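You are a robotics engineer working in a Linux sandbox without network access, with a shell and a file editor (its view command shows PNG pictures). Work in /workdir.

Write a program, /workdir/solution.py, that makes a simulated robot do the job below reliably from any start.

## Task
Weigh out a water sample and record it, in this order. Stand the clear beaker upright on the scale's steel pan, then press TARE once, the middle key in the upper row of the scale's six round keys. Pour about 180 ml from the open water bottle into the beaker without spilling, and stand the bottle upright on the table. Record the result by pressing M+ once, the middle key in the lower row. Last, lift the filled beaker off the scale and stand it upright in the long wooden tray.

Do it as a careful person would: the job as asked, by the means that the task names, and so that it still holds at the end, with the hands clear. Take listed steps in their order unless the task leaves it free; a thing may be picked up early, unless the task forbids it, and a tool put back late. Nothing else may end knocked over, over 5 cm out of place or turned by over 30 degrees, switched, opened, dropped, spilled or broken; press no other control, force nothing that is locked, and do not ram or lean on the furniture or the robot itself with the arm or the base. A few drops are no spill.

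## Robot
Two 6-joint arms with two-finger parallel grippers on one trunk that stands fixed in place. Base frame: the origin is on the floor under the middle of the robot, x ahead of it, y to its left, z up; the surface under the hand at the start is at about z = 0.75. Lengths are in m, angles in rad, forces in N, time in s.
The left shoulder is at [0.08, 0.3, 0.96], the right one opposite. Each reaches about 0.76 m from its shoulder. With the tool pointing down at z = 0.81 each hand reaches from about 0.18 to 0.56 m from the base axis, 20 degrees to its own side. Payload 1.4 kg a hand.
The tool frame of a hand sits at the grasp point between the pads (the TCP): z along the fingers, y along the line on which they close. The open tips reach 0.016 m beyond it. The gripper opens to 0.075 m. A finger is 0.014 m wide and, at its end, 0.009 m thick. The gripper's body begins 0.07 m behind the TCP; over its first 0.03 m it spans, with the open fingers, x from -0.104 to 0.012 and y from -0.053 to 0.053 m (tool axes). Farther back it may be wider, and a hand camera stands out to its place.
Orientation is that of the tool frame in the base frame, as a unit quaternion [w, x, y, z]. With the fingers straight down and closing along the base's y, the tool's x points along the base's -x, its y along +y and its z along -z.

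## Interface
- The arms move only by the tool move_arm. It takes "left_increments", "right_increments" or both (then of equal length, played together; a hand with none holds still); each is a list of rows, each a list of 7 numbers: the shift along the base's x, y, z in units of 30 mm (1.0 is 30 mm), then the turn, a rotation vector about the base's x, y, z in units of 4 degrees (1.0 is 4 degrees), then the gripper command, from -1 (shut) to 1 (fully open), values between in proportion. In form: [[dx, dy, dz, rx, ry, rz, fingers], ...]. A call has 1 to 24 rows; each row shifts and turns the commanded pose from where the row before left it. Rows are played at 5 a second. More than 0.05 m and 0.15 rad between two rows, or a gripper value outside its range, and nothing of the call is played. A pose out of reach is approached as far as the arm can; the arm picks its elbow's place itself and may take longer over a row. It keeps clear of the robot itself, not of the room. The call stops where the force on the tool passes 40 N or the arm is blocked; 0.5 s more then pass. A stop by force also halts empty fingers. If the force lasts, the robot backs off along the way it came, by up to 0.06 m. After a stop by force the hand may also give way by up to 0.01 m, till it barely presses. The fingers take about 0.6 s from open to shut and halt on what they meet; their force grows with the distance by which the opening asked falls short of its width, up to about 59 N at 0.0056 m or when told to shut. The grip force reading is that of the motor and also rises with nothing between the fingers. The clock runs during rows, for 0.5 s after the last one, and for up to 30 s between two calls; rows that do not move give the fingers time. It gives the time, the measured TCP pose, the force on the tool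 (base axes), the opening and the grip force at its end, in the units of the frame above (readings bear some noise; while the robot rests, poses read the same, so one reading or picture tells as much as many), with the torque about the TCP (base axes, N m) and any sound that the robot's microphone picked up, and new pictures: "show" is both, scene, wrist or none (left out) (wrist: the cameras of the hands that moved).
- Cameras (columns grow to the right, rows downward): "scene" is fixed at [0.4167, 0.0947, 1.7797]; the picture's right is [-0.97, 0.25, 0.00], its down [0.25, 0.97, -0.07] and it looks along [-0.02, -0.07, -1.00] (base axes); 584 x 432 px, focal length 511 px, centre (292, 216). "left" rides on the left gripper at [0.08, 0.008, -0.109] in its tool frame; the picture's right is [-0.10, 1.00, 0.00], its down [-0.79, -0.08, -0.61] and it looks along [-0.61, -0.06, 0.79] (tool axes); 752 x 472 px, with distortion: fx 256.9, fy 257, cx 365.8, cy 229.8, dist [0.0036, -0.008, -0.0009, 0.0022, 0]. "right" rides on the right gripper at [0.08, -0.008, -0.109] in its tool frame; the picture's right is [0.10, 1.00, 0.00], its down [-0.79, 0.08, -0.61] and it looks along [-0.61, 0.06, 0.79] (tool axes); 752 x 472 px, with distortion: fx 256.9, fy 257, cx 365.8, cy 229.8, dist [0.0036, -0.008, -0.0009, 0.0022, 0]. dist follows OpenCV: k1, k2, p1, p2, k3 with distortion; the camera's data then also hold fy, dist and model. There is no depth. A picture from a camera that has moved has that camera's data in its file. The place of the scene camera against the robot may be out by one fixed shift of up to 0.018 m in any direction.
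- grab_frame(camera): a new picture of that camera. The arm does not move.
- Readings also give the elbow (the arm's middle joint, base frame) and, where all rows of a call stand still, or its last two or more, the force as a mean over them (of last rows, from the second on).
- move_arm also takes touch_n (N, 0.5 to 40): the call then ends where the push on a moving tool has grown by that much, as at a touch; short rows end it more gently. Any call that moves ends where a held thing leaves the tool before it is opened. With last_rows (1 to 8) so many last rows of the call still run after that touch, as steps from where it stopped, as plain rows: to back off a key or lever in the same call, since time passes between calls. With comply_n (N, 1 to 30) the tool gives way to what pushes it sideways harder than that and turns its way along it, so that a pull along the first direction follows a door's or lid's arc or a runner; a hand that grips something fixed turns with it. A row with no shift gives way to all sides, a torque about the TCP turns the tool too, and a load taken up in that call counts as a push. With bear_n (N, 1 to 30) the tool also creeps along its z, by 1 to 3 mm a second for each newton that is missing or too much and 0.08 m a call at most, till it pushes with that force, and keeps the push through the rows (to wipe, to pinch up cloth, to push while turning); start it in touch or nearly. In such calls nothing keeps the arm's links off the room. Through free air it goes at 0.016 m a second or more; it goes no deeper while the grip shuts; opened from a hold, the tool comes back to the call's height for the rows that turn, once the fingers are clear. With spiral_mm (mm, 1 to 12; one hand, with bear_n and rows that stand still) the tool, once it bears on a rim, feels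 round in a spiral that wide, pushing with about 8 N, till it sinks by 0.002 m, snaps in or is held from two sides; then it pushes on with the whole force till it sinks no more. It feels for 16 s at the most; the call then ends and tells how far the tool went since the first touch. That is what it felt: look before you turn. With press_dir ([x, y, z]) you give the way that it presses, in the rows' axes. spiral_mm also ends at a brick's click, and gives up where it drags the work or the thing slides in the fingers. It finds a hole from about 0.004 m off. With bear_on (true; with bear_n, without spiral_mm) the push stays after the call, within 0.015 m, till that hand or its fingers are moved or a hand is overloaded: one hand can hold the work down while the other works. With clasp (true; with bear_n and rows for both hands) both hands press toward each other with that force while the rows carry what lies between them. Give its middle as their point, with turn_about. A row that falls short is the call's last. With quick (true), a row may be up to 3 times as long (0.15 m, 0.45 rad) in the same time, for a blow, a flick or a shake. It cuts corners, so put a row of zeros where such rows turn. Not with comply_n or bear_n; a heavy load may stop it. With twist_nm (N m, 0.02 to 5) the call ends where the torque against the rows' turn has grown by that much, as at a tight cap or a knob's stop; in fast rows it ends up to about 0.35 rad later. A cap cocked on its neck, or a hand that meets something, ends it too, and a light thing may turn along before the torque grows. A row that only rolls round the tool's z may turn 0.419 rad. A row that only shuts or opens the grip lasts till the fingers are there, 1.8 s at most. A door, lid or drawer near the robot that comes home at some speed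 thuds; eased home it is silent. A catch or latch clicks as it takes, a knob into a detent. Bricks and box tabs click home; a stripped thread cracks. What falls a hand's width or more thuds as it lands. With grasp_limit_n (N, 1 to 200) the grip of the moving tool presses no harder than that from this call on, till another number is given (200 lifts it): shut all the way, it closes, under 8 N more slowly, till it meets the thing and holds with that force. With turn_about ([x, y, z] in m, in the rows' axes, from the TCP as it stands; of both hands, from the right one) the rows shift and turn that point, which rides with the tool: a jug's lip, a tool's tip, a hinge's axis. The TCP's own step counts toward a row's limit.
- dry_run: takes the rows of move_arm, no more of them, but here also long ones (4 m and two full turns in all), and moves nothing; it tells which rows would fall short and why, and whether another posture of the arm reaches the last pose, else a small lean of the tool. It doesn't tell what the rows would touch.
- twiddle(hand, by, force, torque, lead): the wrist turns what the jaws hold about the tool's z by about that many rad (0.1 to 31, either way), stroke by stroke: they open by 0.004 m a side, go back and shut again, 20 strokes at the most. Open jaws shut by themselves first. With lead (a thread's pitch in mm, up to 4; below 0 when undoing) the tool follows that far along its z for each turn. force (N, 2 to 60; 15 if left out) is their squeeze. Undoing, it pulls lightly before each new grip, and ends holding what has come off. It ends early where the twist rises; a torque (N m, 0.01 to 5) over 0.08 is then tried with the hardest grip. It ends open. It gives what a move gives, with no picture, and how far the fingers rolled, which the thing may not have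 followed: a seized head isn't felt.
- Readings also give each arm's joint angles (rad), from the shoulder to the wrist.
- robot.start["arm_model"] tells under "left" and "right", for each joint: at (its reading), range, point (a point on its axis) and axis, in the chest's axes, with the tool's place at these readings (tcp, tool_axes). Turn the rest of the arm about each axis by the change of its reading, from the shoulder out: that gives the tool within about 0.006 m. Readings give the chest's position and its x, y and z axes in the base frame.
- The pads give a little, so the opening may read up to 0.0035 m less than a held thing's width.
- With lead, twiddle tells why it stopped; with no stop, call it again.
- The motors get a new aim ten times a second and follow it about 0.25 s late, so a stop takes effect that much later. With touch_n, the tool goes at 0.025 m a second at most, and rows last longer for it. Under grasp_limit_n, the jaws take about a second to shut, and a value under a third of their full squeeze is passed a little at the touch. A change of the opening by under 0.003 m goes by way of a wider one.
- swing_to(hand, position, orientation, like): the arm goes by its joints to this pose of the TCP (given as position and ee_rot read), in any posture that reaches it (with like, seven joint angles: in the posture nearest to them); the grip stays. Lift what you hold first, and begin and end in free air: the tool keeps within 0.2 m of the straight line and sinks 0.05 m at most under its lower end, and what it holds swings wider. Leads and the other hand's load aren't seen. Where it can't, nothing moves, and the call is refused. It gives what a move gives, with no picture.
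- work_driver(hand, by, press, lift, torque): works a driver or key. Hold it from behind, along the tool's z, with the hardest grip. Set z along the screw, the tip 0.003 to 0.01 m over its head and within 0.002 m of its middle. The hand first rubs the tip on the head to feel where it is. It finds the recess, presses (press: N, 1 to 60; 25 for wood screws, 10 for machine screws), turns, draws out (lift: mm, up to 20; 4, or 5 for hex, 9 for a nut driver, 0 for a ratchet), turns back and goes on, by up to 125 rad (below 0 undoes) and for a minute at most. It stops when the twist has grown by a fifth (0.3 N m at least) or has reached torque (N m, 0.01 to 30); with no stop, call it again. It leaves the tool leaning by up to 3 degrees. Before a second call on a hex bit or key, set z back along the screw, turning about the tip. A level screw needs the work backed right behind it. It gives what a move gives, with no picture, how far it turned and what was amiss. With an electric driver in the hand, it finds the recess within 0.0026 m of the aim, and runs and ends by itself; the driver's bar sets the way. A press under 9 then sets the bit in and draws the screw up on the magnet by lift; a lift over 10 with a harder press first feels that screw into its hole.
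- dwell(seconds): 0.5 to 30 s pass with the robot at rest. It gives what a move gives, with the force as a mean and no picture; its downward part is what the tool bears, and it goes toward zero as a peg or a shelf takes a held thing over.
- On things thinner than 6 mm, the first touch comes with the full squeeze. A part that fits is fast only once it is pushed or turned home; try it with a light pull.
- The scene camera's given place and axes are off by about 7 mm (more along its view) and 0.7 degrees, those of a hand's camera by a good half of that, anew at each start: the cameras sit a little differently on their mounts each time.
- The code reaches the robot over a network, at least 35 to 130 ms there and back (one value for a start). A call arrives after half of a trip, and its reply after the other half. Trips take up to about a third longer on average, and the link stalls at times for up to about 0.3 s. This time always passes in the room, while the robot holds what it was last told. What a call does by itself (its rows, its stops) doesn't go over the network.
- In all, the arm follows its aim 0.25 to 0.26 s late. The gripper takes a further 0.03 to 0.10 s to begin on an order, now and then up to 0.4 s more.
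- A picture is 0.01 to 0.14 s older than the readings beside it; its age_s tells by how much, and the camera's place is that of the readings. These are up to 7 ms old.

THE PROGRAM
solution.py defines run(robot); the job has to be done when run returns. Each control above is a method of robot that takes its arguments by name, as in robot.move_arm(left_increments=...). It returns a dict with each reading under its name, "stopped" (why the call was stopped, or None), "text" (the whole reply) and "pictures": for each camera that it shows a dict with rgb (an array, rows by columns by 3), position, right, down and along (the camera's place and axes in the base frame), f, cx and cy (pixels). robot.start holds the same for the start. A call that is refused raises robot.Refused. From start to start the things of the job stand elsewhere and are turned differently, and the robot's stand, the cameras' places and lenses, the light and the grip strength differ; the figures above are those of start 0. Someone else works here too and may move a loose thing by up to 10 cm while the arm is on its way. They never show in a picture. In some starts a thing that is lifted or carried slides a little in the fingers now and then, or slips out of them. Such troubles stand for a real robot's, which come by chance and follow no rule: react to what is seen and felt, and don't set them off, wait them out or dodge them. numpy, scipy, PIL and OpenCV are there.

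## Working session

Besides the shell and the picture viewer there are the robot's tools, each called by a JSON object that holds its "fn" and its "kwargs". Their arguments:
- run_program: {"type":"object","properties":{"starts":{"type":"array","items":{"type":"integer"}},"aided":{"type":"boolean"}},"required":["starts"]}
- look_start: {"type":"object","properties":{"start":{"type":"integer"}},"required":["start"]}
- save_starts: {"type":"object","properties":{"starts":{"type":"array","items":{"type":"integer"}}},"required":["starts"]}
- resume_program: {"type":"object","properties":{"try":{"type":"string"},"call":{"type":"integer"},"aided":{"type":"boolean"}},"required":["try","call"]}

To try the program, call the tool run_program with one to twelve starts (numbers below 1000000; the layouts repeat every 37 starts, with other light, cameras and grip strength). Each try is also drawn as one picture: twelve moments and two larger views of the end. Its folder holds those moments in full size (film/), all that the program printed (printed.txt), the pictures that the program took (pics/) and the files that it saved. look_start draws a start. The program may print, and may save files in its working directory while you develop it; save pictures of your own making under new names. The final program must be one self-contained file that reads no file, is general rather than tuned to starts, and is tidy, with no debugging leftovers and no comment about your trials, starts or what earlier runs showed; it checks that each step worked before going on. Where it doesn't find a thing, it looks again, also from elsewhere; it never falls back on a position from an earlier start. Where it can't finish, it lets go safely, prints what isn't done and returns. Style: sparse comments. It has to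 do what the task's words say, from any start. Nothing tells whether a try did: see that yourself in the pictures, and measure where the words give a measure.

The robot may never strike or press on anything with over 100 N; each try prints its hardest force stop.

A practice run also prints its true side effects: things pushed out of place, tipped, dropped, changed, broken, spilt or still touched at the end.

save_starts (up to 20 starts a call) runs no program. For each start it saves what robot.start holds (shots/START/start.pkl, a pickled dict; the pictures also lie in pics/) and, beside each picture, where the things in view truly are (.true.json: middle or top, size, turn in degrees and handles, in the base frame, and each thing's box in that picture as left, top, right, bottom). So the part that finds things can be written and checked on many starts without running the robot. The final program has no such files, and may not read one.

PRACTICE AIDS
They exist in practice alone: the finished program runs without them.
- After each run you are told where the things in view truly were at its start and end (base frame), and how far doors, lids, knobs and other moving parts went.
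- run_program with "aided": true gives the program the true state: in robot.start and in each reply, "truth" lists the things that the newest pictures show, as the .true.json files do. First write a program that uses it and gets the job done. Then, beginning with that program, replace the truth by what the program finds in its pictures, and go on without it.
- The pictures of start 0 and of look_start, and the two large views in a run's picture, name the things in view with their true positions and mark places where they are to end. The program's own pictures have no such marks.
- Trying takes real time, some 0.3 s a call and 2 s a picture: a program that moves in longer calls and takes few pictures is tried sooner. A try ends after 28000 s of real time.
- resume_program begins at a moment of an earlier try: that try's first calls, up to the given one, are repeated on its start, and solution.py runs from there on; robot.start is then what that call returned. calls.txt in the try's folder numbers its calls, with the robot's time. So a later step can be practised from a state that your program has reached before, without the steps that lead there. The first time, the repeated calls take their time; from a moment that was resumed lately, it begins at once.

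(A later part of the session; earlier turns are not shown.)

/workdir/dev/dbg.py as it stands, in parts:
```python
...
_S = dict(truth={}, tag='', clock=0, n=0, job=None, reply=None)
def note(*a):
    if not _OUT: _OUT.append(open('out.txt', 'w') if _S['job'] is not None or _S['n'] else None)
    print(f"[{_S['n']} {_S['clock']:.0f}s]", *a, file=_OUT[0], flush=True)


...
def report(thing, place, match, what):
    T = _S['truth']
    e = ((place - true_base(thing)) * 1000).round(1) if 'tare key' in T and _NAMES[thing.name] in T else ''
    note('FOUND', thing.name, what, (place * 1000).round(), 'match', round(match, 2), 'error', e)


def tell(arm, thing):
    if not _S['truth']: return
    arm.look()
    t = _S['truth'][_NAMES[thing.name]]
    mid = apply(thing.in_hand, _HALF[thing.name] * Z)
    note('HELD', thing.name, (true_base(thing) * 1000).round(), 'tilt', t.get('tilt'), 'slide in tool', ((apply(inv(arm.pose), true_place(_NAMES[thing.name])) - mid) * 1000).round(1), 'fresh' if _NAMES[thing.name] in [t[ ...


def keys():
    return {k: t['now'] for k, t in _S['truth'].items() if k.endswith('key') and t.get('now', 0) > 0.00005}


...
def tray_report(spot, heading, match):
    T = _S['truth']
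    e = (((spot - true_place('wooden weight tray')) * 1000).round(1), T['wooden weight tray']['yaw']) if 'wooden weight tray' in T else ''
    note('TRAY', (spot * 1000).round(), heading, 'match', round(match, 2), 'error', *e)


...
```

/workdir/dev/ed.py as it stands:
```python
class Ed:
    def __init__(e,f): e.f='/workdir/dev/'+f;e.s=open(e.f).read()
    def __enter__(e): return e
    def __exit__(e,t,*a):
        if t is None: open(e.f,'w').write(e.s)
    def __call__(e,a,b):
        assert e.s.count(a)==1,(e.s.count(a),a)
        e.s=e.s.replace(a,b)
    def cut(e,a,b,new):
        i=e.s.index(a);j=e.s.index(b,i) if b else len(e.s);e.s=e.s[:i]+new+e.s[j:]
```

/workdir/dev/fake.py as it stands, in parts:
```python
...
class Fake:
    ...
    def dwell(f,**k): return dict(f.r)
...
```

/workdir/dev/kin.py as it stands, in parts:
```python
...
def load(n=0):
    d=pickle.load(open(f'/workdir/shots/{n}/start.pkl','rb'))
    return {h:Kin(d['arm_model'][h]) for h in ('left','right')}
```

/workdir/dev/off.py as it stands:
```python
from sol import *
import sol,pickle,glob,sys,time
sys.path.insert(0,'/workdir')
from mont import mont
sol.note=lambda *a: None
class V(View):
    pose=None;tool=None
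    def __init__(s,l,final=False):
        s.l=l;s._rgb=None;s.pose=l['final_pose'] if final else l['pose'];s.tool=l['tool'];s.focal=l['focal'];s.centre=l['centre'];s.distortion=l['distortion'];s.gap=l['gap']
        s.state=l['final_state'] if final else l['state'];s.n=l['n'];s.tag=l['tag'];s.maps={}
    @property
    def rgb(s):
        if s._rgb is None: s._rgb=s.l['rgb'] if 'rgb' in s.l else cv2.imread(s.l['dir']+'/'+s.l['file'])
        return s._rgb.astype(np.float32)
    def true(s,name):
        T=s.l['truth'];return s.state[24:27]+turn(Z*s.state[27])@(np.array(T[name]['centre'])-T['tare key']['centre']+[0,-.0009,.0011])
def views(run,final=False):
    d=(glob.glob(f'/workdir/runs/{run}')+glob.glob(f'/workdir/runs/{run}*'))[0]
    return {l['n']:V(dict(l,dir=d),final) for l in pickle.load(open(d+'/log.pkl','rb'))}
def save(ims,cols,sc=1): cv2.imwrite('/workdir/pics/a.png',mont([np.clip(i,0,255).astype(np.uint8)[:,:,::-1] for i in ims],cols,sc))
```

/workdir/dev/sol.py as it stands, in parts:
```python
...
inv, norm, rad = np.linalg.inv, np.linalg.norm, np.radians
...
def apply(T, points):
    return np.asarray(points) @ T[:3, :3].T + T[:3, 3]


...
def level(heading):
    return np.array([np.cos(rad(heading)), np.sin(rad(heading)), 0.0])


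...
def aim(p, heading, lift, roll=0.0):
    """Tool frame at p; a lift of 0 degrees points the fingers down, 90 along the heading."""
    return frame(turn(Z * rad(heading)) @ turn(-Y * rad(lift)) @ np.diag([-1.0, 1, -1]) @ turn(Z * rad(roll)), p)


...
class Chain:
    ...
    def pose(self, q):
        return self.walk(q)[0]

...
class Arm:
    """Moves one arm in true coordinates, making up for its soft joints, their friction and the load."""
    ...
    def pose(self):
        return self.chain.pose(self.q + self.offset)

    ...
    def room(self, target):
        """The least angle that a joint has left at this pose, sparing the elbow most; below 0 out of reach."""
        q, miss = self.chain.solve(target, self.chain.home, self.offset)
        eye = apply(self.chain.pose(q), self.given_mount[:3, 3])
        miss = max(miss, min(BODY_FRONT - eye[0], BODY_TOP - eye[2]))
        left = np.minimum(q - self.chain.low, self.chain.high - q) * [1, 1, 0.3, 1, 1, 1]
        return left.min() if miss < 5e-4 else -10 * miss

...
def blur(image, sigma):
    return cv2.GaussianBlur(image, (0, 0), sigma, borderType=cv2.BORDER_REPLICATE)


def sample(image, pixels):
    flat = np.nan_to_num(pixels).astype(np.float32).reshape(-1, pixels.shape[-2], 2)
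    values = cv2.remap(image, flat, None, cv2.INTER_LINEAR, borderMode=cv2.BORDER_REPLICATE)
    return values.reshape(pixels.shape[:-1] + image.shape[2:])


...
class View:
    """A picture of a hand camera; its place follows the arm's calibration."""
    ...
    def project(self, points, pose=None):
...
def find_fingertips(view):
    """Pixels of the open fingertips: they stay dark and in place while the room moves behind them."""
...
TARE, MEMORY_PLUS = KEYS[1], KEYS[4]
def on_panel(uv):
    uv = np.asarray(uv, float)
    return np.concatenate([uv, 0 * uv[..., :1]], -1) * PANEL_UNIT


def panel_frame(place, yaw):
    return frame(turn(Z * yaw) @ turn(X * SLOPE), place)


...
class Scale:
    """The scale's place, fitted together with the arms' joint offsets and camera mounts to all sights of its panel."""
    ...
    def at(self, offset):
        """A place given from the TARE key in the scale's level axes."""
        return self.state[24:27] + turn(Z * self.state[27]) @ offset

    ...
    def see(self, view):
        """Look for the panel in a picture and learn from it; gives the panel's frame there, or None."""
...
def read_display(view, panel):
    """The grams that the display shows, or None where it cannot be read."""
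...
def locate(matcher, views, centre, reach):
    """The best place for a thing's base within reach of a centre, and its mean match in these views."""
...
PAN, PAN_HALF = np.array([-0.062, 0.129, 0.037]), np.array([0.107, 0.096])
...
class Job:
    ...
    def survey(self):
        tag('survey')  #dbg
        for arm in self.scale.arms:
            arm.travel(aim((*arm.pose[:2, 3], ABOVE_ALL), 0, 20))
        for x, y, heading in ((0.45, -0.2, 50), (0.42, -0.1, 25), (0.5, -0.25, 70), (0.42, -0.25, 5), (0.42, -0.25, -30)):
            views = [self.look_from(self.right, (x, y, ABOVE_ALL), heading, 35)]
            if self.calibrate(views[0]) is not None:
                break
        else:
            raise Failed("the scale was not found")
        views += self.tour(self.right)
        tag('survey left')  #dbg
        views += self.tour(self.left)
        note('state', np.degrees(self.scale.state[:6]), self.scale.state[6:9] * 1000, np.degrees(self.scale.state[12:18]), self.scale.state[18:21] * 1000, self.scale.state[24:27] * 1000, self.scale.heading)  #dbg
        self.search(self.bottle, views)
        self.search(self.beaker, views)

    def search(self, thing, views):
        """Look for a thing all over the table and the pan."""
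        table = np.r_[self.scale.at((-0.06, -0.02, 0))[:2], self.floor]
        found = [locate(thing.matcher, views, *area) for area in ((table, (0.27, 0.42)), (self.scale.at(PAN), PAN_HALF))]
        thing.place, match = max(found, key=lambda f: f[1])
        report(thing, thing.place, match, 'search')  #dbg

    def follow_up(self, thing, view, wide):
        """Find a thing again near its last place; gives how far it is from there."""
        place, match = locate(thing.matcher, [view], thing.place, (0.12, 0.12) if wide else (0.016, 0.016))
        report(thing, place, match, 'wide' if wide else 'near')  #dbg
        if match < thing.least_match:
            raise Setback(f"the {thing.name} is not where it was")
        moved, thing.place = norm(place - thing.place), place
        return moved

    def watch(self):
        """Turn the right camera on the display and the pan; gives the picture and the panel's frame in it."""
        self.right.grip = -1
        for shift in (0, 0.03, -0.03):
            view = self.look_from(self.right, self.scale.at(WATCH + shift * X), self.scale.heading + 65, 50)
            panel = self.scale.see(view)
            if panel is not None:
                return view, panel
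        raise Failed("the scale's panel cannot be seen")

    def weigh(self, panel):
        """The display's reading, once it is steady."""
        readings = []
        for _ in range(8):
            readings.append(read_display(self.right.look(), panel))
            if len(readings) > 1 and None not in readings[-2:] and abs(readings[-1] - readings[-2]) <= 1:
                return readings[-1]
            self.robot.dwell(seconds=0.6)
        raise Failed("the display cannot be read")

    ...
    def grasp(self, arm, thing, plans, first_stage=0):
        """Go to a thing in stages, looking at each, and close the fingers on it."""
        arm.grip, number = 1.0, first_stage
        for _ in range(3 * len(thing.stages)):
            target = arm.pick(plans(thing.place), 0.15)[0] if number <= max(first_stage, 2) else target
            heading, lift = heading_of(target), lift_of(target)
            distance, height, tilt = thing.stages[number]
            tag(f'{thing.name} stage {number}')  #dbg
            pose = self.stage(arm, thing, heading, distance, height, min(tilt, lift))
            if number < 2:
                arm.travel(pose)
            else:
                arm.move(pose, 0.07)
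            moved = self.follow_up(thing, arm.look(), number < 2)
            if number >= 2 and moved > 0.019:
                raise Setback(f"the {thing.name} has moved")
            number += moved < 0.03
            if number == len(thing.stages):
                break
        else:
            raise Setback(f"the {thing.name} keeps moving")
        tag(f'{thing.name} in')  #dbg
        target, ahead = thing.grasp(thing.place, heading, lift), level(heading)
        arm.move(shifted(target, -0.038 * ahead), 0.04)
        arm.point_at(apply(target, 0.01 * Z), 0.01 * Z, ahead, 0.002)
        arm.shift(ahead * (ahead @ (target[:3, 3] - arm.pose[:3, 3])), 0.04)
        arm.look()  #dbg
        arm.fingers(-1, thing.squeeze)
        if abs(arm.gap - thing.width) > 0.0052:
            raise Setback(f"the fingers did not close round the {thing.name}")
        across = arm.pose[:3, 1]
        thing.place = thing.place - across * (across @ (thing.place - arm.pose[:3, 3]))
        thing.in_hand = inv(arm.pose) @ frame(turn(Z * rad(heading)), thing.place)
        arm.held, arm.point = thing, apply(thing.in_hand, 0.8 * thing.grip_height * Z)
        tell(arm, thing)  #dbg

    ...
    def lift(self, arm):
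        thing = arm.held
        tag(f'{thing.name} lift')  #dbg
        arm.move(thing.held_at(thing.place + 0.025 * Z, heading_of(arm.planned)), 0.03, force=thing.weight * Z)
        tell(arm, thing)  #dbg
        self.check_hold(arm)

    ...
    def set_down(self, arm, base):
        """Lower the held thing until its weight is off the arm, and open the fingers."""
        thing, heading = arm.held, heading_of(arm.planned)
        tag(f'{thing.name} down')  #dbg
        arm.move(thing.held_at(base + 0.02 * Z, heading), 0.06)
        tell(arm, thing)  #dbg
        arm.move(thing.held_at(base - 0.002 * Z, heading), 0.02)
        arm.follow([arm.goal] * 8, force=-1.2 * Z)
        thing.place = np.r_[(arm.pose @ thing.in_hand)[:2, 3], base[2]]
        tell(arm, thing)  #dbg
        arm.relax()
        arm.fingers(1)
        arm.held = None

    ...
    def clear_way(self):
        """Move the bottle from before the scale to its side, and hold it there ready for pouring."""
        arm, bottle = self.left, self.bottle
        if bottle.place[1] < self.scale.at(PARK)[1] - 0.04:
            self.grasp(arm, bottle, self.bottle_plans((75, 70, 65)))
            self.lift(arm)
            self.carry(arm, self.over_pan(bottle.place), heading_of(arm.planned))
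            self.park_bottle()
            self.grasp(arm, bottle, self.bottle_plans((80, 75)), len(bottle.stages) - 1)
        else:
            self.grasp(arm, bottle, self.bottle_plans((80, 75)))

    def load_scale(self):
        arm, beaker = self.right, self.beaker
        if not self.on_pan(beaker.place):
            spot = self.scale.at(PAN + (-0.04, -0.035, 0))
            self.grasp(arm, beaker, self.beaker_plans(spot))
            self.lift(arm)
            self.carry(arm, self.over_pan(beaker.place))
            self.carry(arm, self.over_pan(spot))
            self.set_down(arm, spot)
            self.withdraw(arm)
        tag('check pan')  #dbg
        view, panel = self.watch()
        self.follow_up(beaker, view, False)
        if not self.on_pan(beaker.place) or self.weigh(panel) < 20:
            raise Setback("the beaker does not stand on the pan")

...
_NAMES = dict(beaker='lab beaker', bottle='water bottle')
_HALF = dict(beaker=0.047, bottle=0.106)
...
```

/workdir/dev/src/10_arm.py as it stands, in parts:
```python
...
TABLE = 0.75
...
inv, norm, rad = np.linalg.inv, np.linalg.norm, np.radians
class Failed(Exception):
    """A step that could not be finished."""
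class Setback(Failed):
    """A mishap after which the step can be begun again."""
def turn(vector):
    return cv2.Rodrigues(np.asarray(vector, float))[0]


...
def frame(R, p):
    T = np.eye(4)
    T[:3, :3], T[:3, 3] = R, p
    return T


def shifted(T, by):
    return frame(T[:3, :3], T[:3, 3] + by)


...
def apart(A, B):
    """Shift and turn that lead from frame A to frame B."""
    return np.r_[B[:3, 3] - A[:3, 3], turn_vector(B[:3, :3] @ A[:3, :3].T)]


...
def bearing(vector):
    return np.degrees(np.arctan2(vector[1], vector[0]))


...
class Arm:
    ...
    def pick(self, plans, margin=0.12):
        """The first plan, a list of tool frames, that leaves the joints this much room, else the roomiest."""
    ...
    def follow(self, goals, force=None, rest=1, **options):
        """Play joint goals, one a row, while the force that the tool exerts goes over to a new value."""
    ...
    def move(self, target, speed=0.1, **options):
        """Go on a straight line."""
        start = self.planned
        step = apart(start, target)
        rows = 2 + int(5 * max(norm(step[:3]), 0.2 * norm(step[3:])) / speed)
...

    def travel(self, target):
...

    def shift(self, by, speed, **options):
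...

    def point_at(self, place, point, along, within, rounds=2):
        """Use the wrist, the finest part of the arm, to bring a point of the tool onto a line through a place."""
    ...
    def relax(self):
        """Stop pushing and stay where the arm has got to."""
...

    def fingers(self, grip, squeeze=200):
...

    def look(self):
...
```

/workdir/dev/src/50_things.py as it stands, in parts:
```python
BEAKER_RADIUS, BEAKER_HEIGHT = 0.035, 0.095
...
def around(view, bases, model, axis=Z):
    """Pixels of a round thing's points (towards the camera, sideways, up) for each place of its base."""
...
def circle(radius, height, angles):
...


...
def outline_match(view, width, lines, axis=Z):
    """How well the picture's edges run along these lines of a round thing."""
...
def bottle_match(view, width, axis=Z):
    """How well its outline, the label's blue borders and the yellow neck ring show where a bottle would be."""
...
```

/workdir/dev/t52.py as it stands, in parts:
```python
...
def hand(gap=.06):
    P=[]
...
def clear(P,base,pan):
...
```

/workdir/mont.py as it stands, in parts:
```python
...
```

```bash
cd /workdir/dev; cat > t70.py <<'E'
from sol import *
import sol,pickle
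class Rb: pass
rb=Rb();rb.start=pickle.load(open('../shots/0/start.pkl','rb'))
R=Arm(rb,'right');v=View(R,rb.start['pictures']['right'])
for x,y,h,l in [(-.07,-.1,65,50),(-.1,-.1,55,50),(-.11,-.11,55,50),(-.13,-.09,45,50),(-.12,-.11,50,50),(-.16,-.08,35,50),(-.12,-.11,50,45),(-.14,-.12,45,50)]:
    o=[]
    for k in ((.6,.047),(.65,.047),(.7,.047),(.65,.097),(.7,.097)):
        key=np.array([*k,.82]);T=aim(key+[x,y,.165],h,l)
        o.append(f'{R.room(T):.2f}')
    P=panel_frame(key,0);px=v.project(apply(P,on_panel([(-124,0),(-38,0),(-155,-44),(29,-44)])),T@R.mount)
    b=v.project(key+PAN+[-.04,-.035,0]+np.outer([0,.095],Z),T@R.mount)
    print((x,y,h,l),*o,'panel rows',px[:,1].round(),'width',norm(px[0]-px[1]).round(),'beaker',b.round().tolist())
E
python t70.py; cat > t71.py <<'E'
from off import *
for run in ['013_start0','013_start33','014_start1','014_start3','014_start4','014_start9','014_start15','014_start35']:
    VV=views(run);o=[]
    L=[v for v in VV.values() if v.l['hand']=='right' and v.tag in('check pan','tilt','pour')]
    a=[v for v in L if v.tag=='check pan'][-1];t=[v for v in L if v.tag=='tilt'];p=[v for v in L if v.tag=='pour']
    for v in [a,t[-1],p[7],p[12],p[20]]:
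        c=v.true('lab beaker')-.047*Z;pl,m=locate(beaker_match,[v],c,(.12,.12))
        o.append(f'{v.n} {((pl-c)*1000).round().astype(int)} {m:.2f}')
    f=max(locate(beaker_match,[a],c+d,(.04,.04))[1] for d in ([.09,0,0],[0,.09,0],[.09,.09,0],[-.09,0,0],[0,-.09,0]))
    print(run,' | '.join(o),'false',round(f,2))
E
python t71.py; grep -h "FOUND" ../runs/01[34]*/out.txt | grep -v search | awk '{for(i=1;i<=NF;i++) if($i=="match") print $4,$5,$(i+1)}' | sort | awk '{k=$1" "$2; a[k]=a[k]" "$3} END{for(k in a) print k, substr(a[k],1,60)}'
```

```text
(-0.07, -0.1, 65, 50) 0.28 0.16 -0.25 0.10 -0.30 panel rows [ 41.  60. -43.  21.] width 101.0 beaker [[459.0, 133.0], [454.0, 212.0]]
(-0.1, -0.1, 55, 50) 0.36 0.27 0.15 0.24 0.09 panel rows [ 39.  68. -51.  42.] width 96.0 beaker [[462.0, 132.0], [457.0, 211.0]]
(-0.11, -0.11, 55, 50) 0.38 0.30 0.19 0.27 0.14 panel rows [ 51.  77. -30.  51.] width 89.0 beaker [[455.0, 136.0], [450.0, 212.0]]
(-0.13, -0.09, 45, 50) 0.40 0.34 0.25 0.30 0.21 panel rows [ 36.  75. -58.  58.] width 88.0 beaker [[463.0, 128.0], [457.0, 210.0]]
(-0.12, -0.11, 50, 50) 0.40 0.33 0.23 0.30 0.19 panel rows [ 50.  80. -32.  60.] width 87.0 beaker [[462.0, 135.0], [457.0, 213.0]]
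(-0.16, -0.08, 35, 50) 0.36 0.39 0.31 0.34 0.26 panel rows [ 41.  84. -49.  74.] width 77.0 beaker [[463.0, 127.0], [457.0, 210.0]]
(-0.12, -0.11, 50, 45) 0.37 0.29 0.18 0.25 0.12 panel rows [69. 99. -6. 80.] width 82.0 beaker [[457.0, 151.0], [455.0, 225.0]]
(-0.14, -0.12, 45, 50) 0.37 0.38 0.29 0.34 0.26 panel rows [ 61.  91. -14.  75.] width 78.0 beaker [[464.0, 139.0], [459.0, 214.0]]
013_start0 87 [-1  2  1] 0.54 | 115 [-1 -1  0] 0.51 | 131 [-1  6 -2] 0.54 | 141 [-1  8 -3] 0.53 | 157 [-1  2 -1] 0.47 false 0.31
013_start33 89 [ 2 -1 -1] 0.46 | 120 [ 2  5 -2] 0.56 | 136 [ 3  8 -3] 0.53 | 146 [ 2  7 -3] 0.53 | 162 [ 1  1 -2] 0.44 false 0.33
014_start1 88 [-3 -6  0] 0.44 | 118 [-1  6 -4] 0.46 | 134 [-1  3 -3] 0.43 | 144 [-2  3 -3] 0.44 | 160 [-3  2 -3] 0.42 false 0.34
014_start3 88 [ 1 -1  0] 0.53 | 129 [ 1  2 -3] 0.54 | 145 [ 0  6 -3] 0.55 | 155 [ 0  4 -3] 0.51 | 171 [ 0  2 -3] 0.49 false 0.34
014_start4 90 [ 3  1 -1] 0.51 | 128 [ 2 -4  0] 0.59 | 144 [ 2 -1 -1] 0.55 | 154 [ 2  1 -3] 0.54 | 170 [ 2  2 -3] 0.46 false 0.33
014_start9 89 [1 1 0] 0.48 | 121 [-1 -1 -2] 0.53 | 137 [-1  2 -2] 0.51 | 147 [-1  5 -3] 0.51 | 163 [-1 -2 -2] 0.46 false 0.31
014_start15 95 [0 0 3] 0.48 | 138 [ 2  8 -3] 0.50 | 154 [ 3 11 -4] 0.51 | 164 [ 2 11 -4] 0.48 | 180 [ 1  5 -3] 0.50 false 0.41
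014_start35 91 [-3 -2  1] 0.50 | 122 [-1  3 -2] 0.45 | 138 [-2  5 -3] 0.46 | 148 [-2  5 -3] 0.45 | 164 [-2  0 -2] 0.42 false 0.38
bottle near  0.51 0.51 0.53 0.53 0.54 0.54 0.55 0.55 0.57 0.58 0.59 0.6 
beaker wide  0.4 0.43 0.45 0.46 0.47 0.47 0.47 0.48 0.52 0.52 0.52 0.52 
bottle wide  0.49 0.52 0.53 0.56 0.56 0.58 0.6 0.6 0.63 0.63 0.63 0.66 0
beaker near  0.37 0.39 0.41 0.41 0.41 0.42 0.42 0.42 0.42 0.42 0.43 0.43
```

```bash
cd /workdir/dev; python - <<'E'
import glob,re,collections
D=collections.defaultdict(list)
for d in sorted(glob.glob('/workdir/runs/01[34]*')):
    tag='';late=''
    for l in open(d+'/out.txt'):
        if '] == ' in l:
            tag=l.split('== ')[1].strip()
            if tag=='tray': late='full '
        m=re.search(r'FOUND (\w+) (\w+) .* match (\S+)',l)
        if m: D[late+tag+' '+m[1]+' '+m[2]].append(float(m[3]))
for k,v in D.items(): print(k,sorted(v))
E
grep -n -B3 -A12 "SETBACK\|moved" ../runs/007_start0/out.txt 2>/dev/null | grep "FOUND\|==\|SETB" | cut -c1-140 | head; grep -h "FOUND beaker\|== beaker" ../runs/007_start0/*.txt | cut -c1-120 | head -14
```

```text
survey left bottle search [0.17, 0.23, 0.25, 0.26, 0.28, 0.36, 0.42, 0.47, 0.47]
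survey left beaker search [0.51, 0.52, 0.52, 0.53, 0.56, 0.57, 0.64, 0.67, 0.69]
bottle stage 0 bottle wide [0.49, 0.52, 0.53, 0.56, 0.56, 0.6, 0.6, 0.63, 0.67]
bottle stage 1 bottle wide [0.58, 0.63, 0.63, 0.66, 0.7, 0.7, 0.71, 0.74, 0.79]
bottle stage 2 bottle near [0.54, 0.7, 0.71, 0.72, 0.75, 0.76, 0.76, 0.78, 0.79]
bottle stage 3 bottle near [0.51, 0.51, 0.54, 0.57, 0.58, 0.59, 0.6, 0.61, 0.62, 0.64, 0.64, 0.64, 0.64, 0.65, 0.65, 0.65, 0.66, 0.68]
beaker stage 0 beaker wide [0.72, 0.73, 0.73, 0.74, 0.75, 0.77, 0.77, 0.77, 0.78]
beaker stage 1 beaker wide [0.63, 0.66, 0.67, 0.67, 0.69, 0.7, 0.71, 0.72, 0.72]
beaker stage 2 beaker near [0.42, 0.5, 0.52, 0.53, 0.54, 0.54, 0.55, 0.56, 0.58]
beaker stage 3 beaker near [0.42, 0.49, 0.5, 0.51, 0.51, 0.54, 0.56, 0.59, 0.6]
check pan beaker near [0.43, 0.46, 0.47, 0.48, 0.49, 0.51, 0.51, 0.52, 0.52]
tilt beaker near [0.41, 0.42, 0.43, 0.44, 0.45, 0.45, 0.45, 0.46, 0.47]
withdraw bottle near [0.53, 0.53, 0.55, 0.55, 0.61, 0.65, 0.65, 0.67, 0.7]
press beaker wide [0.4, 0.43, 0.45, 0.46, 0.47, 0.47, 0.47, 0.52]
full beaker stage 0 beaker wide [0.52, 0.52, 0.53, 0.53, 0.53, 0.55, 0.57, 0.57]
full beaker stage 1 beaker wide [0.48, 0.52, 0.55, 0.55, 0.55, 0.56, 0.56, 0.58]
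full beaker stage 2 beaker near [0.41, 0.42, 0.43, 0.45, 0.47, 0.47, 0.48, 0.53]
full beaker stage 3 beaker near [0.37, 0.39, 0.41, 0.42, 0.43, 0.45, 0.46, 0.46]
full withdraw beaker near [0.54, 0.55, 0.57, 0.57, 0.57, 0.6, 0.6, 0.61]
[47 69s] == beaker high
[49 71s] == beaker near
[55 78s] == beaker mid
[59 82s] == beaker in
[63 88s] == beaker lift
[68 97s] == beaker down
```

```bash
cd /workdir/dev; cat > t72.py <<'E'
from off import *
rng=np.random.default_rng(0);R={}
for run in ['013_start0','013_start33','014_start1','014_start3','014_start4','014_start9','014_start15','014_start35']:
    VV=views(run)
    for v in VV.values():
        if v.tag[-7:] in('stage 2','stage 3'):
            name=v.tag.split()[0];c=v.true(sol._NAMES[name])-sol._HALF[name]*Z
            for k in range(5):
                d=level(rng.uniform(0,360))*rng.uniform(.03,.1)
                if norm((c+d-v.pose[:3,3])[:2])<.13: continue
                pl,m=locate(beaker_match if name=='beaker' else bottle_match,[v],c+d,(.016,.016))
                if norm(pl-c-d)<.019 and norm(pl-c)>.008: R.setdefault(v.tag,[]).append(round(m,2))
                else: R.setdefault(v.tag,[]).append(0)
for k,a in R.items(): print(k,len(a),sorted(a)[::-1][:10])
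E
time python t72.py
```

```text
bottle stage 2 40 [np.float64(0.24), np.float64(0.21), np.float64(0.21), np.float64(0.21), np.float64(0.19), np.float64(0.17), np.float64(0.13), np.float64(0.13), 0, 0]
bottle stage 3 63 [np.float64(0.28), np.float64(0.23), np.float64(0.19), np.float64(0.14), np.float64(0.12), np.float64(0.12), np.float64(0.09), np.float64(0.08), 0, 0]
beaker stage 2 77 [np.float64(0.43), np.float64(0.31), np.float64(0.28), np.float64(0.26), np.float64(0.2), np.float64(0.18), np.float64(0.18), np.float64(0.16), np.float64(0.15), np.float64(0.14)]
beaker stage 3 69 [np.float64(0.28), np.float64(0.27), np.float64(0.18), np.float64(0.18), np.float64(0.18), np.float64(0.16), np.float64(0.15), np.float64(0.11), np.float64(0.08), 0]
real	2m7.396s
user	2m3.721s
sys	0m2.782s
```

```bash
cd /workdir/dev; cp -r src src_v14; cat > e4.py <<'E'
from ed import Ed
with Ed('src/10_arm.py') as e:
    e("import cv2\n","import time\n\nimport cv2\n")
    e("        self.tips, self.backdrop = None, []\n","        self.tips, self.backdrop = None, [robot.start[\"pictures\"][hand][\"rgb\"][..., 1]]\n")
with Ed('src/50_things.py') as e:
    e("""        total = -0.02 * ((bases[:, 2] - centre[2]) / 0.008) ** 2
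""","""        total, count = np.zeros((2, len(bases)))
""")
    e("""            for first in range(0, len(seen), 4000):
                total[seen[first:first + 4000]] += matches[number, step](bases[seen[first:first + 4000]]) / len(views)
        return total
""","""            count[seen] += 1
            for first in range(0, len(seen), 4000):
                total[seen[first:first + 4000]] += matches[number, step](bases[seen[first:first + 4000]])
        return total / np.sqrt(len(views) * np.maximum(count, 1)) - 0.02 * ((bases[:, 2] - centre[2]) / 0.008) ** 2
""")
    e('and its mean match in these views','and its match in these views')
    e("def around(view, bases, model, axis=Z):","def around(view, bases, model):")
    e("""    towards = view.pose[:3, 3] - bases
    towards -= np.outer(towards @ axis, axis)
    towards /= norm(towards, axis=1)[:, None]
    axes = np.stack([towards, np.cross(axis, towards), np.broadcast_to(axis, towards.shape)], 1)""","""    towards = (view.pose[:3, 3] - bases) * [1, 1, 0]
    towards /= norm(towards, axis=1)[:, None]
    axes = np.stack([towards, np.cross(Z, towards), np.broadcast_to(Z, towards.shape)], 1)""")
    e("def outline_match(view, width, lines, axis=Z):","def outline_match(view, width, lines):")
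    e("around(view, bases, model, axis), 2","around(view, bases, model), 2")
    e("def bottle_match(view, width, axis=Z):","def bottle_match(view, width):")
    e("(0.0135, 0.186)], 0.012), axis)","(0.0135, 0.186)], 0.012))")
    e("np.r_[on, off], axis)","np.r_[on, off])")
    e("def locate(",'''def unroll_label(view, in_hand):
    """The near side of the held bottle, one row a millimetre."""
    side = np.stack([circle(0.032, height, rad(np.arange(120, 241, 2))) for height in np.arange(26, 136) / 1000])
    image = np.log(sample(view.rgb, view.project(apply(view.tool @ in_hand, side))) + 20)
    return blur(image, 0.7) - blur(image, 4)


def track_label(view, first_view, first_in_hand):
    """The bottle's frame in the hand, by how its label has moved since it was grasped, and the match."""
    label, found = unroll_label(first_view, first_in_hand)[30:88, 3:-3], []
    for lean in range(-12, 13):
        leaning = frame(turn(Y * rad(lean)), 0) @ first_in_hand
        _, match, _, (_, row) = cv2.minMaxLoc(cv2.matchTemplate(unroll_label(view, leaning), label, cv2.TM_CCOEFF_NORMED))
        found.append((leaning @ frame(np.eye(3), (row - 30) / 1000 * Z), match - 0.003 * abs(lean)))
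    return max(found, key=lambda f: f[1])


def locate(''')
    e('''def find_tray(views, centre, reach, headings):
    """The long rectangle that is darker wood than the table around it: middle of its floor, heading and match."""''','''def match_tray(views, centre, reach, headings):
    """Where a long rectangle is darker wood than the table around it: match, middle of its floor and heading."""''')
    e('''    return best[1], best[2], best[0]
''','''    return best


def find_tray(views, centre, reach):
    """The tray's frame, x along it, or None."""
    _, middle, heading = match_tray(views, centre, reach, range(0, 180, 6))
    match, middle, heading = max((match_tray(views, middle - drop * Z, (0.018, 0.018), range(heading - 3, heading + 4))
                                  for drop in (0, 0.005, 0.01)), key=lambda f: f[0])
    tray_report(middle, heading, match, views[0].arm.hand)  #dbg
    return frame(turn(Z * rad(heading)), (*middle[:2], centre[2])) if match > 0.25 else None
''')
with Ed('dbg.py') as e:
    e("def tray_report(spot, heading, match):","def tray_report(spot, heading, match, hand):")
    e("note('TRAY', ","note('TRAY', hand, ")
    e("    arm.look()\n    t = _S['truth'][_NAMES","    if thing.name == 'beaker': arm.look()\n    t = _S['truth'][_NAMES")
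    e("'gap', arm.gap, 'F', reply[arm.hand + '_ft_force'], *extra)","'gap', arm.gap, 'F', reply[arm.hand + '_ft_force'], *[x for x in extra if not x.startswith('head pan')])\n    _J.append(dict(n=_S['n'], hand=arm.hand, tag=_S['tag'], q=arm.q, goal=arm.goal, command=arm.command, way=arm.way, force=arm.force, point=arm.point, rows=rows))")
    e("_LOG = []","_LOG = []\n_J = []")
    e("        note('cpu'","        _pickle.dump(_J, open('joints.pkl', 'wb'))\n        note('cpu'")
E
python e4.py
cat > src/90_job.py <<'E'
# Places in the scale's level axes, from the TARE key; those of a hand come with heading and lift.
PAN, PAN_HALF = np.array([-0.062, 0.129, 0.037]), np.array([0.107, 0.096])
PARK = np.array([-0.032, 0.33, -0.07])
SIGHTS = {"right": [(-0.13, -0.23, 55, 35), (-0.2, -0.12, 45, 30), (-0.2, -0.16, 5, 30), (-0.25, -0.36, 15, 20)],
          "left": [(-0.26, -0.05, 15, 35), (-0.3, -0.16, -10, 40), (-0.25, -0.11, -20, 35), (-0.28, -0.04, -35, 25),
                   (-0.29, 0.22, 0, 25)]}
DISPLAY_SIGHTS = [(-0.125, -0.115, 50, 50), (-0.16, -0.09, 35, 50), (-0.11, -0.14, 60, 45)]
TRAY_SIGHTS = [(-0.22, -0.2, -20, 20), (-0.25, -0.32, 15, 20)]
TRAY_WATCH = (-0.22, 0.04, -55, 30)

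ABOVE_ALL = TABLE + 0.265
PRESS_POINT = np.array([0.005, 0.001, 0.016])
SAMPLE, SHORTFALL, GRAM = 180, 7, 0.00981
POUR_AXIS, POUR_SPIN = 15, 35
ATTEMPTS, LEAST_MATCH = 6, 0.33


class Thing:
    """A round thing, and the stages of a hand's way to it: distance, height over the grip and lift."""

    def __init__(self, name, matcher, tracker, width, weight, squeeze, stages):
        self.name, self.matcher, self.tracker = name, matcher, tracker
        self.width, self.weight, self.squeeze, self.stages = width, weight, squeeze, stages
        self.place = self.in_hand = self.first_hold = None

    def held_at(self, base, heading):
        return frame(turn(Z * rad(heading)), base) @ inv(self.in_hand)


def grip_at(base, heading, lift, height):
    return aim(base + 0.003 * level(heading) + height * Z, heading, lift)


def heading_of(T):
    return bearing(T[:3, 1]) - 90


def lift_of(T):
    return np.degrees(np.arccos(-T[2, 2]))


def lifts_near(wanted):
    return sorted(range(10, 81, 5), key=lambda lift: abs(lift - wanted))


class Job:
    def __init__(self, robot):
        _S['job'] = self  #dbg
        self.robot = robot
        self.left, self.right = Arm(robot, "left"), Arm(robot, "right")
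        self.scale = Scale((self.left, self.right))
        self.beaker = Thing("beaker", beaker_match, None, 0.069, 1.0, 25,
                            [(0.13, 0.145, 30), (0.075, 0.065, 45), (0.07, 0.012, 90), (0.05, 0.004, 90)])
        self.bottle = Thing("bottle", bottle_match, track_label, 0.06, 4.3, 30,
                            [(0.16, 0.177, 40), (0.14, 0.112, 55), (0.09, 0.052, 65), (0.052, 0.01, 90)])
        self.display, self.tared = None, False
        self.grams = self.tilt = 0

    # Looking

    @property
    def floor(self):
        return self.scale.at(PARK)[2]

    def hover(self, arm, place, heading, lift):
        arm.travel(arm.pick([aim(place, heading, near)] for near in lifts_near(lift))[0])

    def look_from(self, arm, x, y, heading, lift, height=ABOVE_ALL):
        self.hover(arm, (*self.scale.at((x, y, 0))[:2], height), self.scale.heading + heading, lift)
        return arm.look()

    def rest(self, arm):
        self.hover(arm, (0.38, arm.shoulder[1], ABOVE_ALL), 0, 20)

    def calibrate(self, view):
        if view.arm.tips is None:
            tips = find_fingertips(view)
            view.arm.tips = None if tips is None else (view, tips)
        return self.scale.see(view)

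    def tour(self, arm):
        views = []
        for sight in SIGHTS[arm.hand]:
            views.append(self.look_from(arm, *sight))
            self.calibrate(views[-1])
        return views

    def survey(self):
        tag('survey')  #dbg
        for arm in self.scale.arms:
            arm.travel(aim((*arm.pose[:2, 3], ABOVE_ALL), 0, 20))
        for x, y, heading in ((0.45, -0.2, 50), (0.42, -0.1, 25), (0.5, -0.25, 70), (0.42, -0.25, 5), (0.42, -0.25, -30)):
            self.hover(self.right, (x, y, ABOVE_ALL), heading, 35)
            views = [self.right.look()]
            if self.calibrate(views[0]) is not None:
                break
        else:
            raise Failed("the scale was not found")
        views += self.tour(self.right)
        tag('survey left')  #dbg
        views += self.tour(self.left)
        note('state', np.degrees(self.scale.state[:6]), self.scale.state[6:9] * 1000, np.degrees(self.scale.state[12:18]), self.scale.state[18:21] * 1000, self.scale.state[24:27] * 1000, self.scale.heading)  #dbg
        self.search(self.bottle, views)
        self.search(self.beaker, views)

    def search(self, thing, views):
        """Look for a thing all over the table and the pan."""
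        table = np.r_[self.scale.at((-0.06, -0.02, 0))[:2], self.floor]
        found = [locate(thing.matcher, views, *area) for area in ((table, (0.27, 0.42)), (self.scale.at(PAN), PAN_HALF))]
        thing.place, match = max(found, key=lambda f: f[1])
        report(thing, thing.place, match, 'search')  #dbg

    def follow_up(self, thing, view, reach):
        """Find a thing again near its last place; gives how far it is from there."""
        place, match = locate(thing.matcher, [view], thing.place, (reach, reach))
        report(thing, place, match, 'wide' if reach > 0.05 else 'near')  #dbg
        if match < LEAST_MATCH:
            raise Setback(f"the {thing.name} is not where it was")
        moved, thing.place = norm(place - thing.place), place
        return moved

    def watch(self):
        """Turn the right camera on the display and the pan."""
        self.right.grip = -1
        for sight in DISPLAY_SIGHTS:
            self.display = self.scale.see(self.look_from(self.right, *sight, ABOVE_ALL - 0.03))
            if self.display is not None:
                return
        raise Setback("the scale's panel cannot be seen")

    def reading(self):
        grams = read_display(self.right.look(), self.display)
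        return read_display(self.right.look(), self.display) if grams is None else grams

    def weigh(self):
        """The display's reading, once it is steady."""
        last = None
        for _ in range(8):
            grams = self.reading()
            if None not in (grams, last) and abs(grams - last) <= 1:
                return grams
            last = grams
            self.robot.dwell(seconds=0.6)
        raise Setback("the display cannot be read")

    def on_pan(self, place):
        return np.all(np.abs(place - self.scale.at(PAN)) < (*PAN_HALF - BEAKER_RADIUS, 0.02))

    def beaker_moved(self):
        """Check the beaker's place on the pan; where the hand left it is kept as the finer figure."""
        left_at = self.beaker.place
        moved = self.follow_up(self.beaker, self.right.look(), 0.12) > 0.018
        self.beaker.place = np.r_[(self.beaker.place if moved else left_at)[:2], self.scale.at(PAN)[2]]
        return moved

    # Handling

    def stage(self, arm, grip, heading, distance, rise, lift):
        """A tool frame on the way to a grip from which the camera sees the thing's base."""
        def plans():
            for near in lifts_near(lift):
                eye = apply(aim((rise + 0.06) * Z, 0, near), arm.mount[:3, 3])
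                away = max(distance, eye[0] + eye[2] * np.tan(rad(near + 1)))
                yield [aim(grip + rise * Z - away * level(heading), heading, near)]
        return arm.pick(plans(), 0.08)[0]

    def grasp(self, arm, thing, plans, first_stage=0):
        """Go to a thing in stages, looking at each, and close the fingers on it."""
        arm.grip, number = 1.0, first_stage
        for _ in range(3 * len(thing.stages)):
            if number <= max(first_stage, 2):
                target = arm.pick(plans(thing.place), 0.15)[0]
                heading, lift, height = heading_of(target), lift_of(target), target[2, 3] - thing.place[2]
            distance, rise, flattest = thing.stages[number]
            tag(f'{thing.name} stage {number}')  #dbg
            close = number >= 2
            arm.move(self.stage(arm, thing.place + height * Z, heading, distance, rise, min(flattest, lift)), 0.07 if close else 0.16)
            moved = self.follow_up(thing, arm.look(), 0.016 if close else 0.12)
            if close and moved > 0.019:
                raise Setback(f"the {thing.name} has moved")
            number += moved < 0.03
            if number == len(thing.stages):
                break
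        else:
            raise Setback(f"the {thing.name} keeps moving")
        tag(f'{thing.name} in')  #dbg
        target, ahead = grip_at(thing.place, heading, lift, height), level(heading)
        note('grip', round(heading), round(lift), round(height, 3))  #dbg
        arm.move(shifted(target, -0.038 * ahead), 0.04)
        arm.point_at(apply(target, 0.01 * Z), 0.01 * Z, ahead, 0.002)
        arm.shift(ahead * (ahead @ (target[:3, 3] - arm.pose[:3, 3])), 0.04)
        arm.look()  #dbg
        arm.fingers(-1, thing.squeeze)
        if abs(arm.gap - thing.width) > 0.0052:
            raise Setback(f"the fingers did not close round the {thing.name}")
        across = arm.pose[:3, 1]
        thing.place = thing.place - across * (across @ (thing.place - arm.pose[:3, 3]))
        thing.in_hand = inv(arm.pose) @ frame(turn(Z * rad(heading)), thing.place)
        thing.first_hold = (arm.look(), thing.in_hand) if thing.tracker else None
        arm.held, arm.point = thing, apply(thing.in_hand, 0.8 * height * Z)
        tell(arm, thing)  #dbg

    def check_hold(self, arm):
        """Check that the thing is still in the fingers, and follow small slides."""
        thing = arm.held
        slipped = abs(arm.gap - thing.width) > 0.0052
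        if thing.tracker and not slipped:
            in_hand, match = thing.tracker(arm.look(), *thing.first_hold)
            note('track', round(match, 2), apart(thing.first_hold[1], in_hand) * np.repeat([1000, 57.3], 3))  #dbg
            thing.in_hand = in_hand if match > 0.5 else thing.in_hand
            slipped = match <= 0.5 or norm(apart(thing.first_hold[1], in_hand)[:3]) > 0.022
        tell(arm, thing)  #dbg
        if slipped:
            raise Setback(f"the {thing.name} has slipped")

    def lift(self, arm, weight):
        thing = arm.held
        tag(f'{thing.name} lift')  #dbg
        arm.move(thing.held_at(thing.place + 0.025 * Z, heading_of(arm.planned)), 0.03, force=weight * Z)
        self.check_hold(arm)

    def carry(self, arm, base, heading=None):
        arm.move(arm.held.held_at(base, bearing(base - arm.shoulder) if heading is None else heading), 0.09)
        self.check_hold(arm)

    def over_pan(self, place):
        return np.r_[place[:2], self.scale.at(PAN)[2] + 0.035]

    def set_down(self, arm, base):
        """Lower the held thing until its weight is off the arm, and open the fingers."""
        thing, heading = arm.held, heading_of(arm.planned)
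        tag(f'{thing.name} down')  #dbg
        arm.move(thing.held_at(base + 0.02 * Z, heading), 0.06)
        tell(arm, thing)  #dbg
        arm.move(thing.held_at(base - 0.002 * Z, heading), 0.02)
        arm.follow([arm.goal] * 8, force=-1.2 * Z)
        thing.place = np.r_[(arm.pose @ thing.in_hand)[:2, 3], base[2]]
        tell(arm, thing)  #dbg
        arm.relax()
        arm.fingers(1)
        arm.held = None

    def withdraw(self, arm):
        tag('withdraw')  #dbg
        T = arm.planned
        back = -level(heading_of(T))
        if T[2, 3] < ABOVE_ALL - 0.02:
            arm.shift(0.045 * back + 0.025 * Z, 0.05)
            self.hover(arm, (*(T[:3, 3] + 0.08 * back)[:2], ABOVE_ALL), heading_of(T), 50)

    def inspect(self, arm, thing):
        """Check from above that a thing stands where it was left; gives the picture."""
        arm.travel(self.stage(arm, thing.place + 0.08 * Z, heading_of(arm.planned), *thing.stages[0]))
        view = arm.look()
        self.follow_up(thing, view, 0.12)
        return view

    def let_go(self, arm):
        """Stand a held thing back where it was taken, open the hand and draw it clear."""
        thing = arm.held
        tag('let go')  #dbg
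        arm.follow([arm.goal], rest=5)
        if thing:
            base, heading = (arm.pose @ thing.in_hand)[:3, 3], heading_of(arm.planned)
            if arm.gap > 0.02:
                if norm((base - thing.place)[:2]) > 0.02:
                    for place in (base, thing.place):
                        arm.move(thing.held_at(self.over_pan(place), heading), 0.08)
                self.set_down(arm, thing.place)
            else:
                on_pan = np.r_[base[:2], self.scale.at(PAN)[2]]
                thing.place, arm.held = on_pan if self.on_pan(on_pan) else np.r_[base[:2], self.floor], None
                arm.shift(0.04 * Z, 0.05, force=np.zeros(3))
        arm.relax()
        arm.fingers(1)
        self.withdraw(arm)

    def persist(self, step, arm, thing):
        """Do a step; after a setback free the hand and begin again, from the second time on with a new search."""
        for attempt in range(ATTEMPTS):
            try:
                if attempt:
                    self.let_go(arm)
                    other = self.left if arm is self.right else self.right
                    if other.held is None:
                        self.rest(other)
                if attempt > 1:
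                    self.search(thing, self.tour(arm))
                return step()
            except Setback as setback:
                print(f"Setback: {setback}.")
                note('SETBACK', setback)  #dbg
        raise Failed("it went wrong too often")

    # The steps

    def bottle_plans(self, lifts):
        def plans(place):
            for lift in lifts:
                for heading in (0, -15, -30, -45, -60):
                    yield [grip_at(place, heading, lift, 0.088), aim(place + 0.1 * Z - 0.1 * level(heading), heading, lift - 5)]
        return plans

    def beaker_plans(self, goal):
        def plans(place):
            # The flattest grip is taken higher, since the camera hangs below the hand.
            for lift, height in ((55, 0.075), (60, 0.075), (65, 0.075), (70, 0.082)):
                yield [grip_at(base, bearing(base - self.right.shoulder), lift, height)
                       for base in (place, self.over_pan(place), goal, self.over_pan(goal))]
        return plans

    def park_bottle(self):
        park = self.scale.at(PARK)
        self.carry(self.left, self.over_pan(park), self.scale.heading)
        self.set_down(self.left, park)

    def clear_way(self):
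        """Move the bottle from before the scale to its side, and hold it there ready for pouring."""
        arm, bottle, first_stage = self.left, self.bottle, 0
        if bottle.place[1] < self.scale.at(PARK)[1] - 0.06:
            self.grasp(arm, bottle, self.bottle_plans((75, 70, 65)))
            self.lift(arm, bottle.weight - self.grams * GRAM)
            self.carry(arm, self.over_pan(bottle.place), heading_of(arm.planned))
            self.park_bottle()
            first_stage = len(bottle.stages) - 1
        self.grasp(arm, bottle, self.bottle_plans((80, 75)), first_stage)

    def load_scale(self):
        """Stand the beaker on the pan unless it is there, and check that the scale bears it."""
        arm, beaker = self.right, self.beaker
        if not self.on_pan(beaker.place):
            spot = self.scale.at(PAN + (-0.04, -0.035, 0))
            self.grasp(arm, beaker, self.beaker_plans(spot))
            self.lift(arm, beaker.weight + self.grams * GRAM)
            self.carry(arm, self.over_pan(beaker.place))
            self.carry(arm, self.over_pan(spot))
            self.set_down(arm, spot)
            self.withdraw(arm)
        tag('check pan')  #dbg
        self.watch()
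        self.beaker_moved()
        grams = self.weigh()
        if not self.on_pan(beaker.place) or grams < (-5 if self.tared else 20):
            raise Setback("the beaker does not stand on the pan")
        self.grams = grams if self.tared else 0

    def push(self, key, lead):
        """Steer the fingertip onto a key by the camera and push until it clicks; gives how far off it came down."""
        arm, normal = self.right, self.scale.panel[:3, 2]

        def sight():
            panel = self.scale.see(arm.look())
            if panel is None:
                raise Setback("the keys cannot be seen")
            note('tip', (apply(inv(panel), apply(arm.pose, PRESS_POINT)) - on_panel(key)) * 1000, keys())  #dbg
            return panel, apply(inv(panel), apply(arm.pose, PRESS_POINT)) - on_panel(key)

        for gap in (0.017, 0.011, 0.011, 0.011, 0.011):
            panel, off = sight()
            if arm.clicks or (norm(off[:2] - lead[:2]) < 0.0018 and off[2] < 0.015):
                break
            if abs(off[2] - gap) > 0.003:
                arm.shift((gap - off[2]) * normal, 0.02)
            arm.point_at(apply(panel, on_panel(key) + lead), PRESS_POINT, normal, 0.001)
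        if not arm.clicks and norm(sight()[1][:2] - lead[:2] if gap == 0 else off[:2] - lead[:2]) < 0.003:
            pass
E
echo
```

```text
(no output)
```

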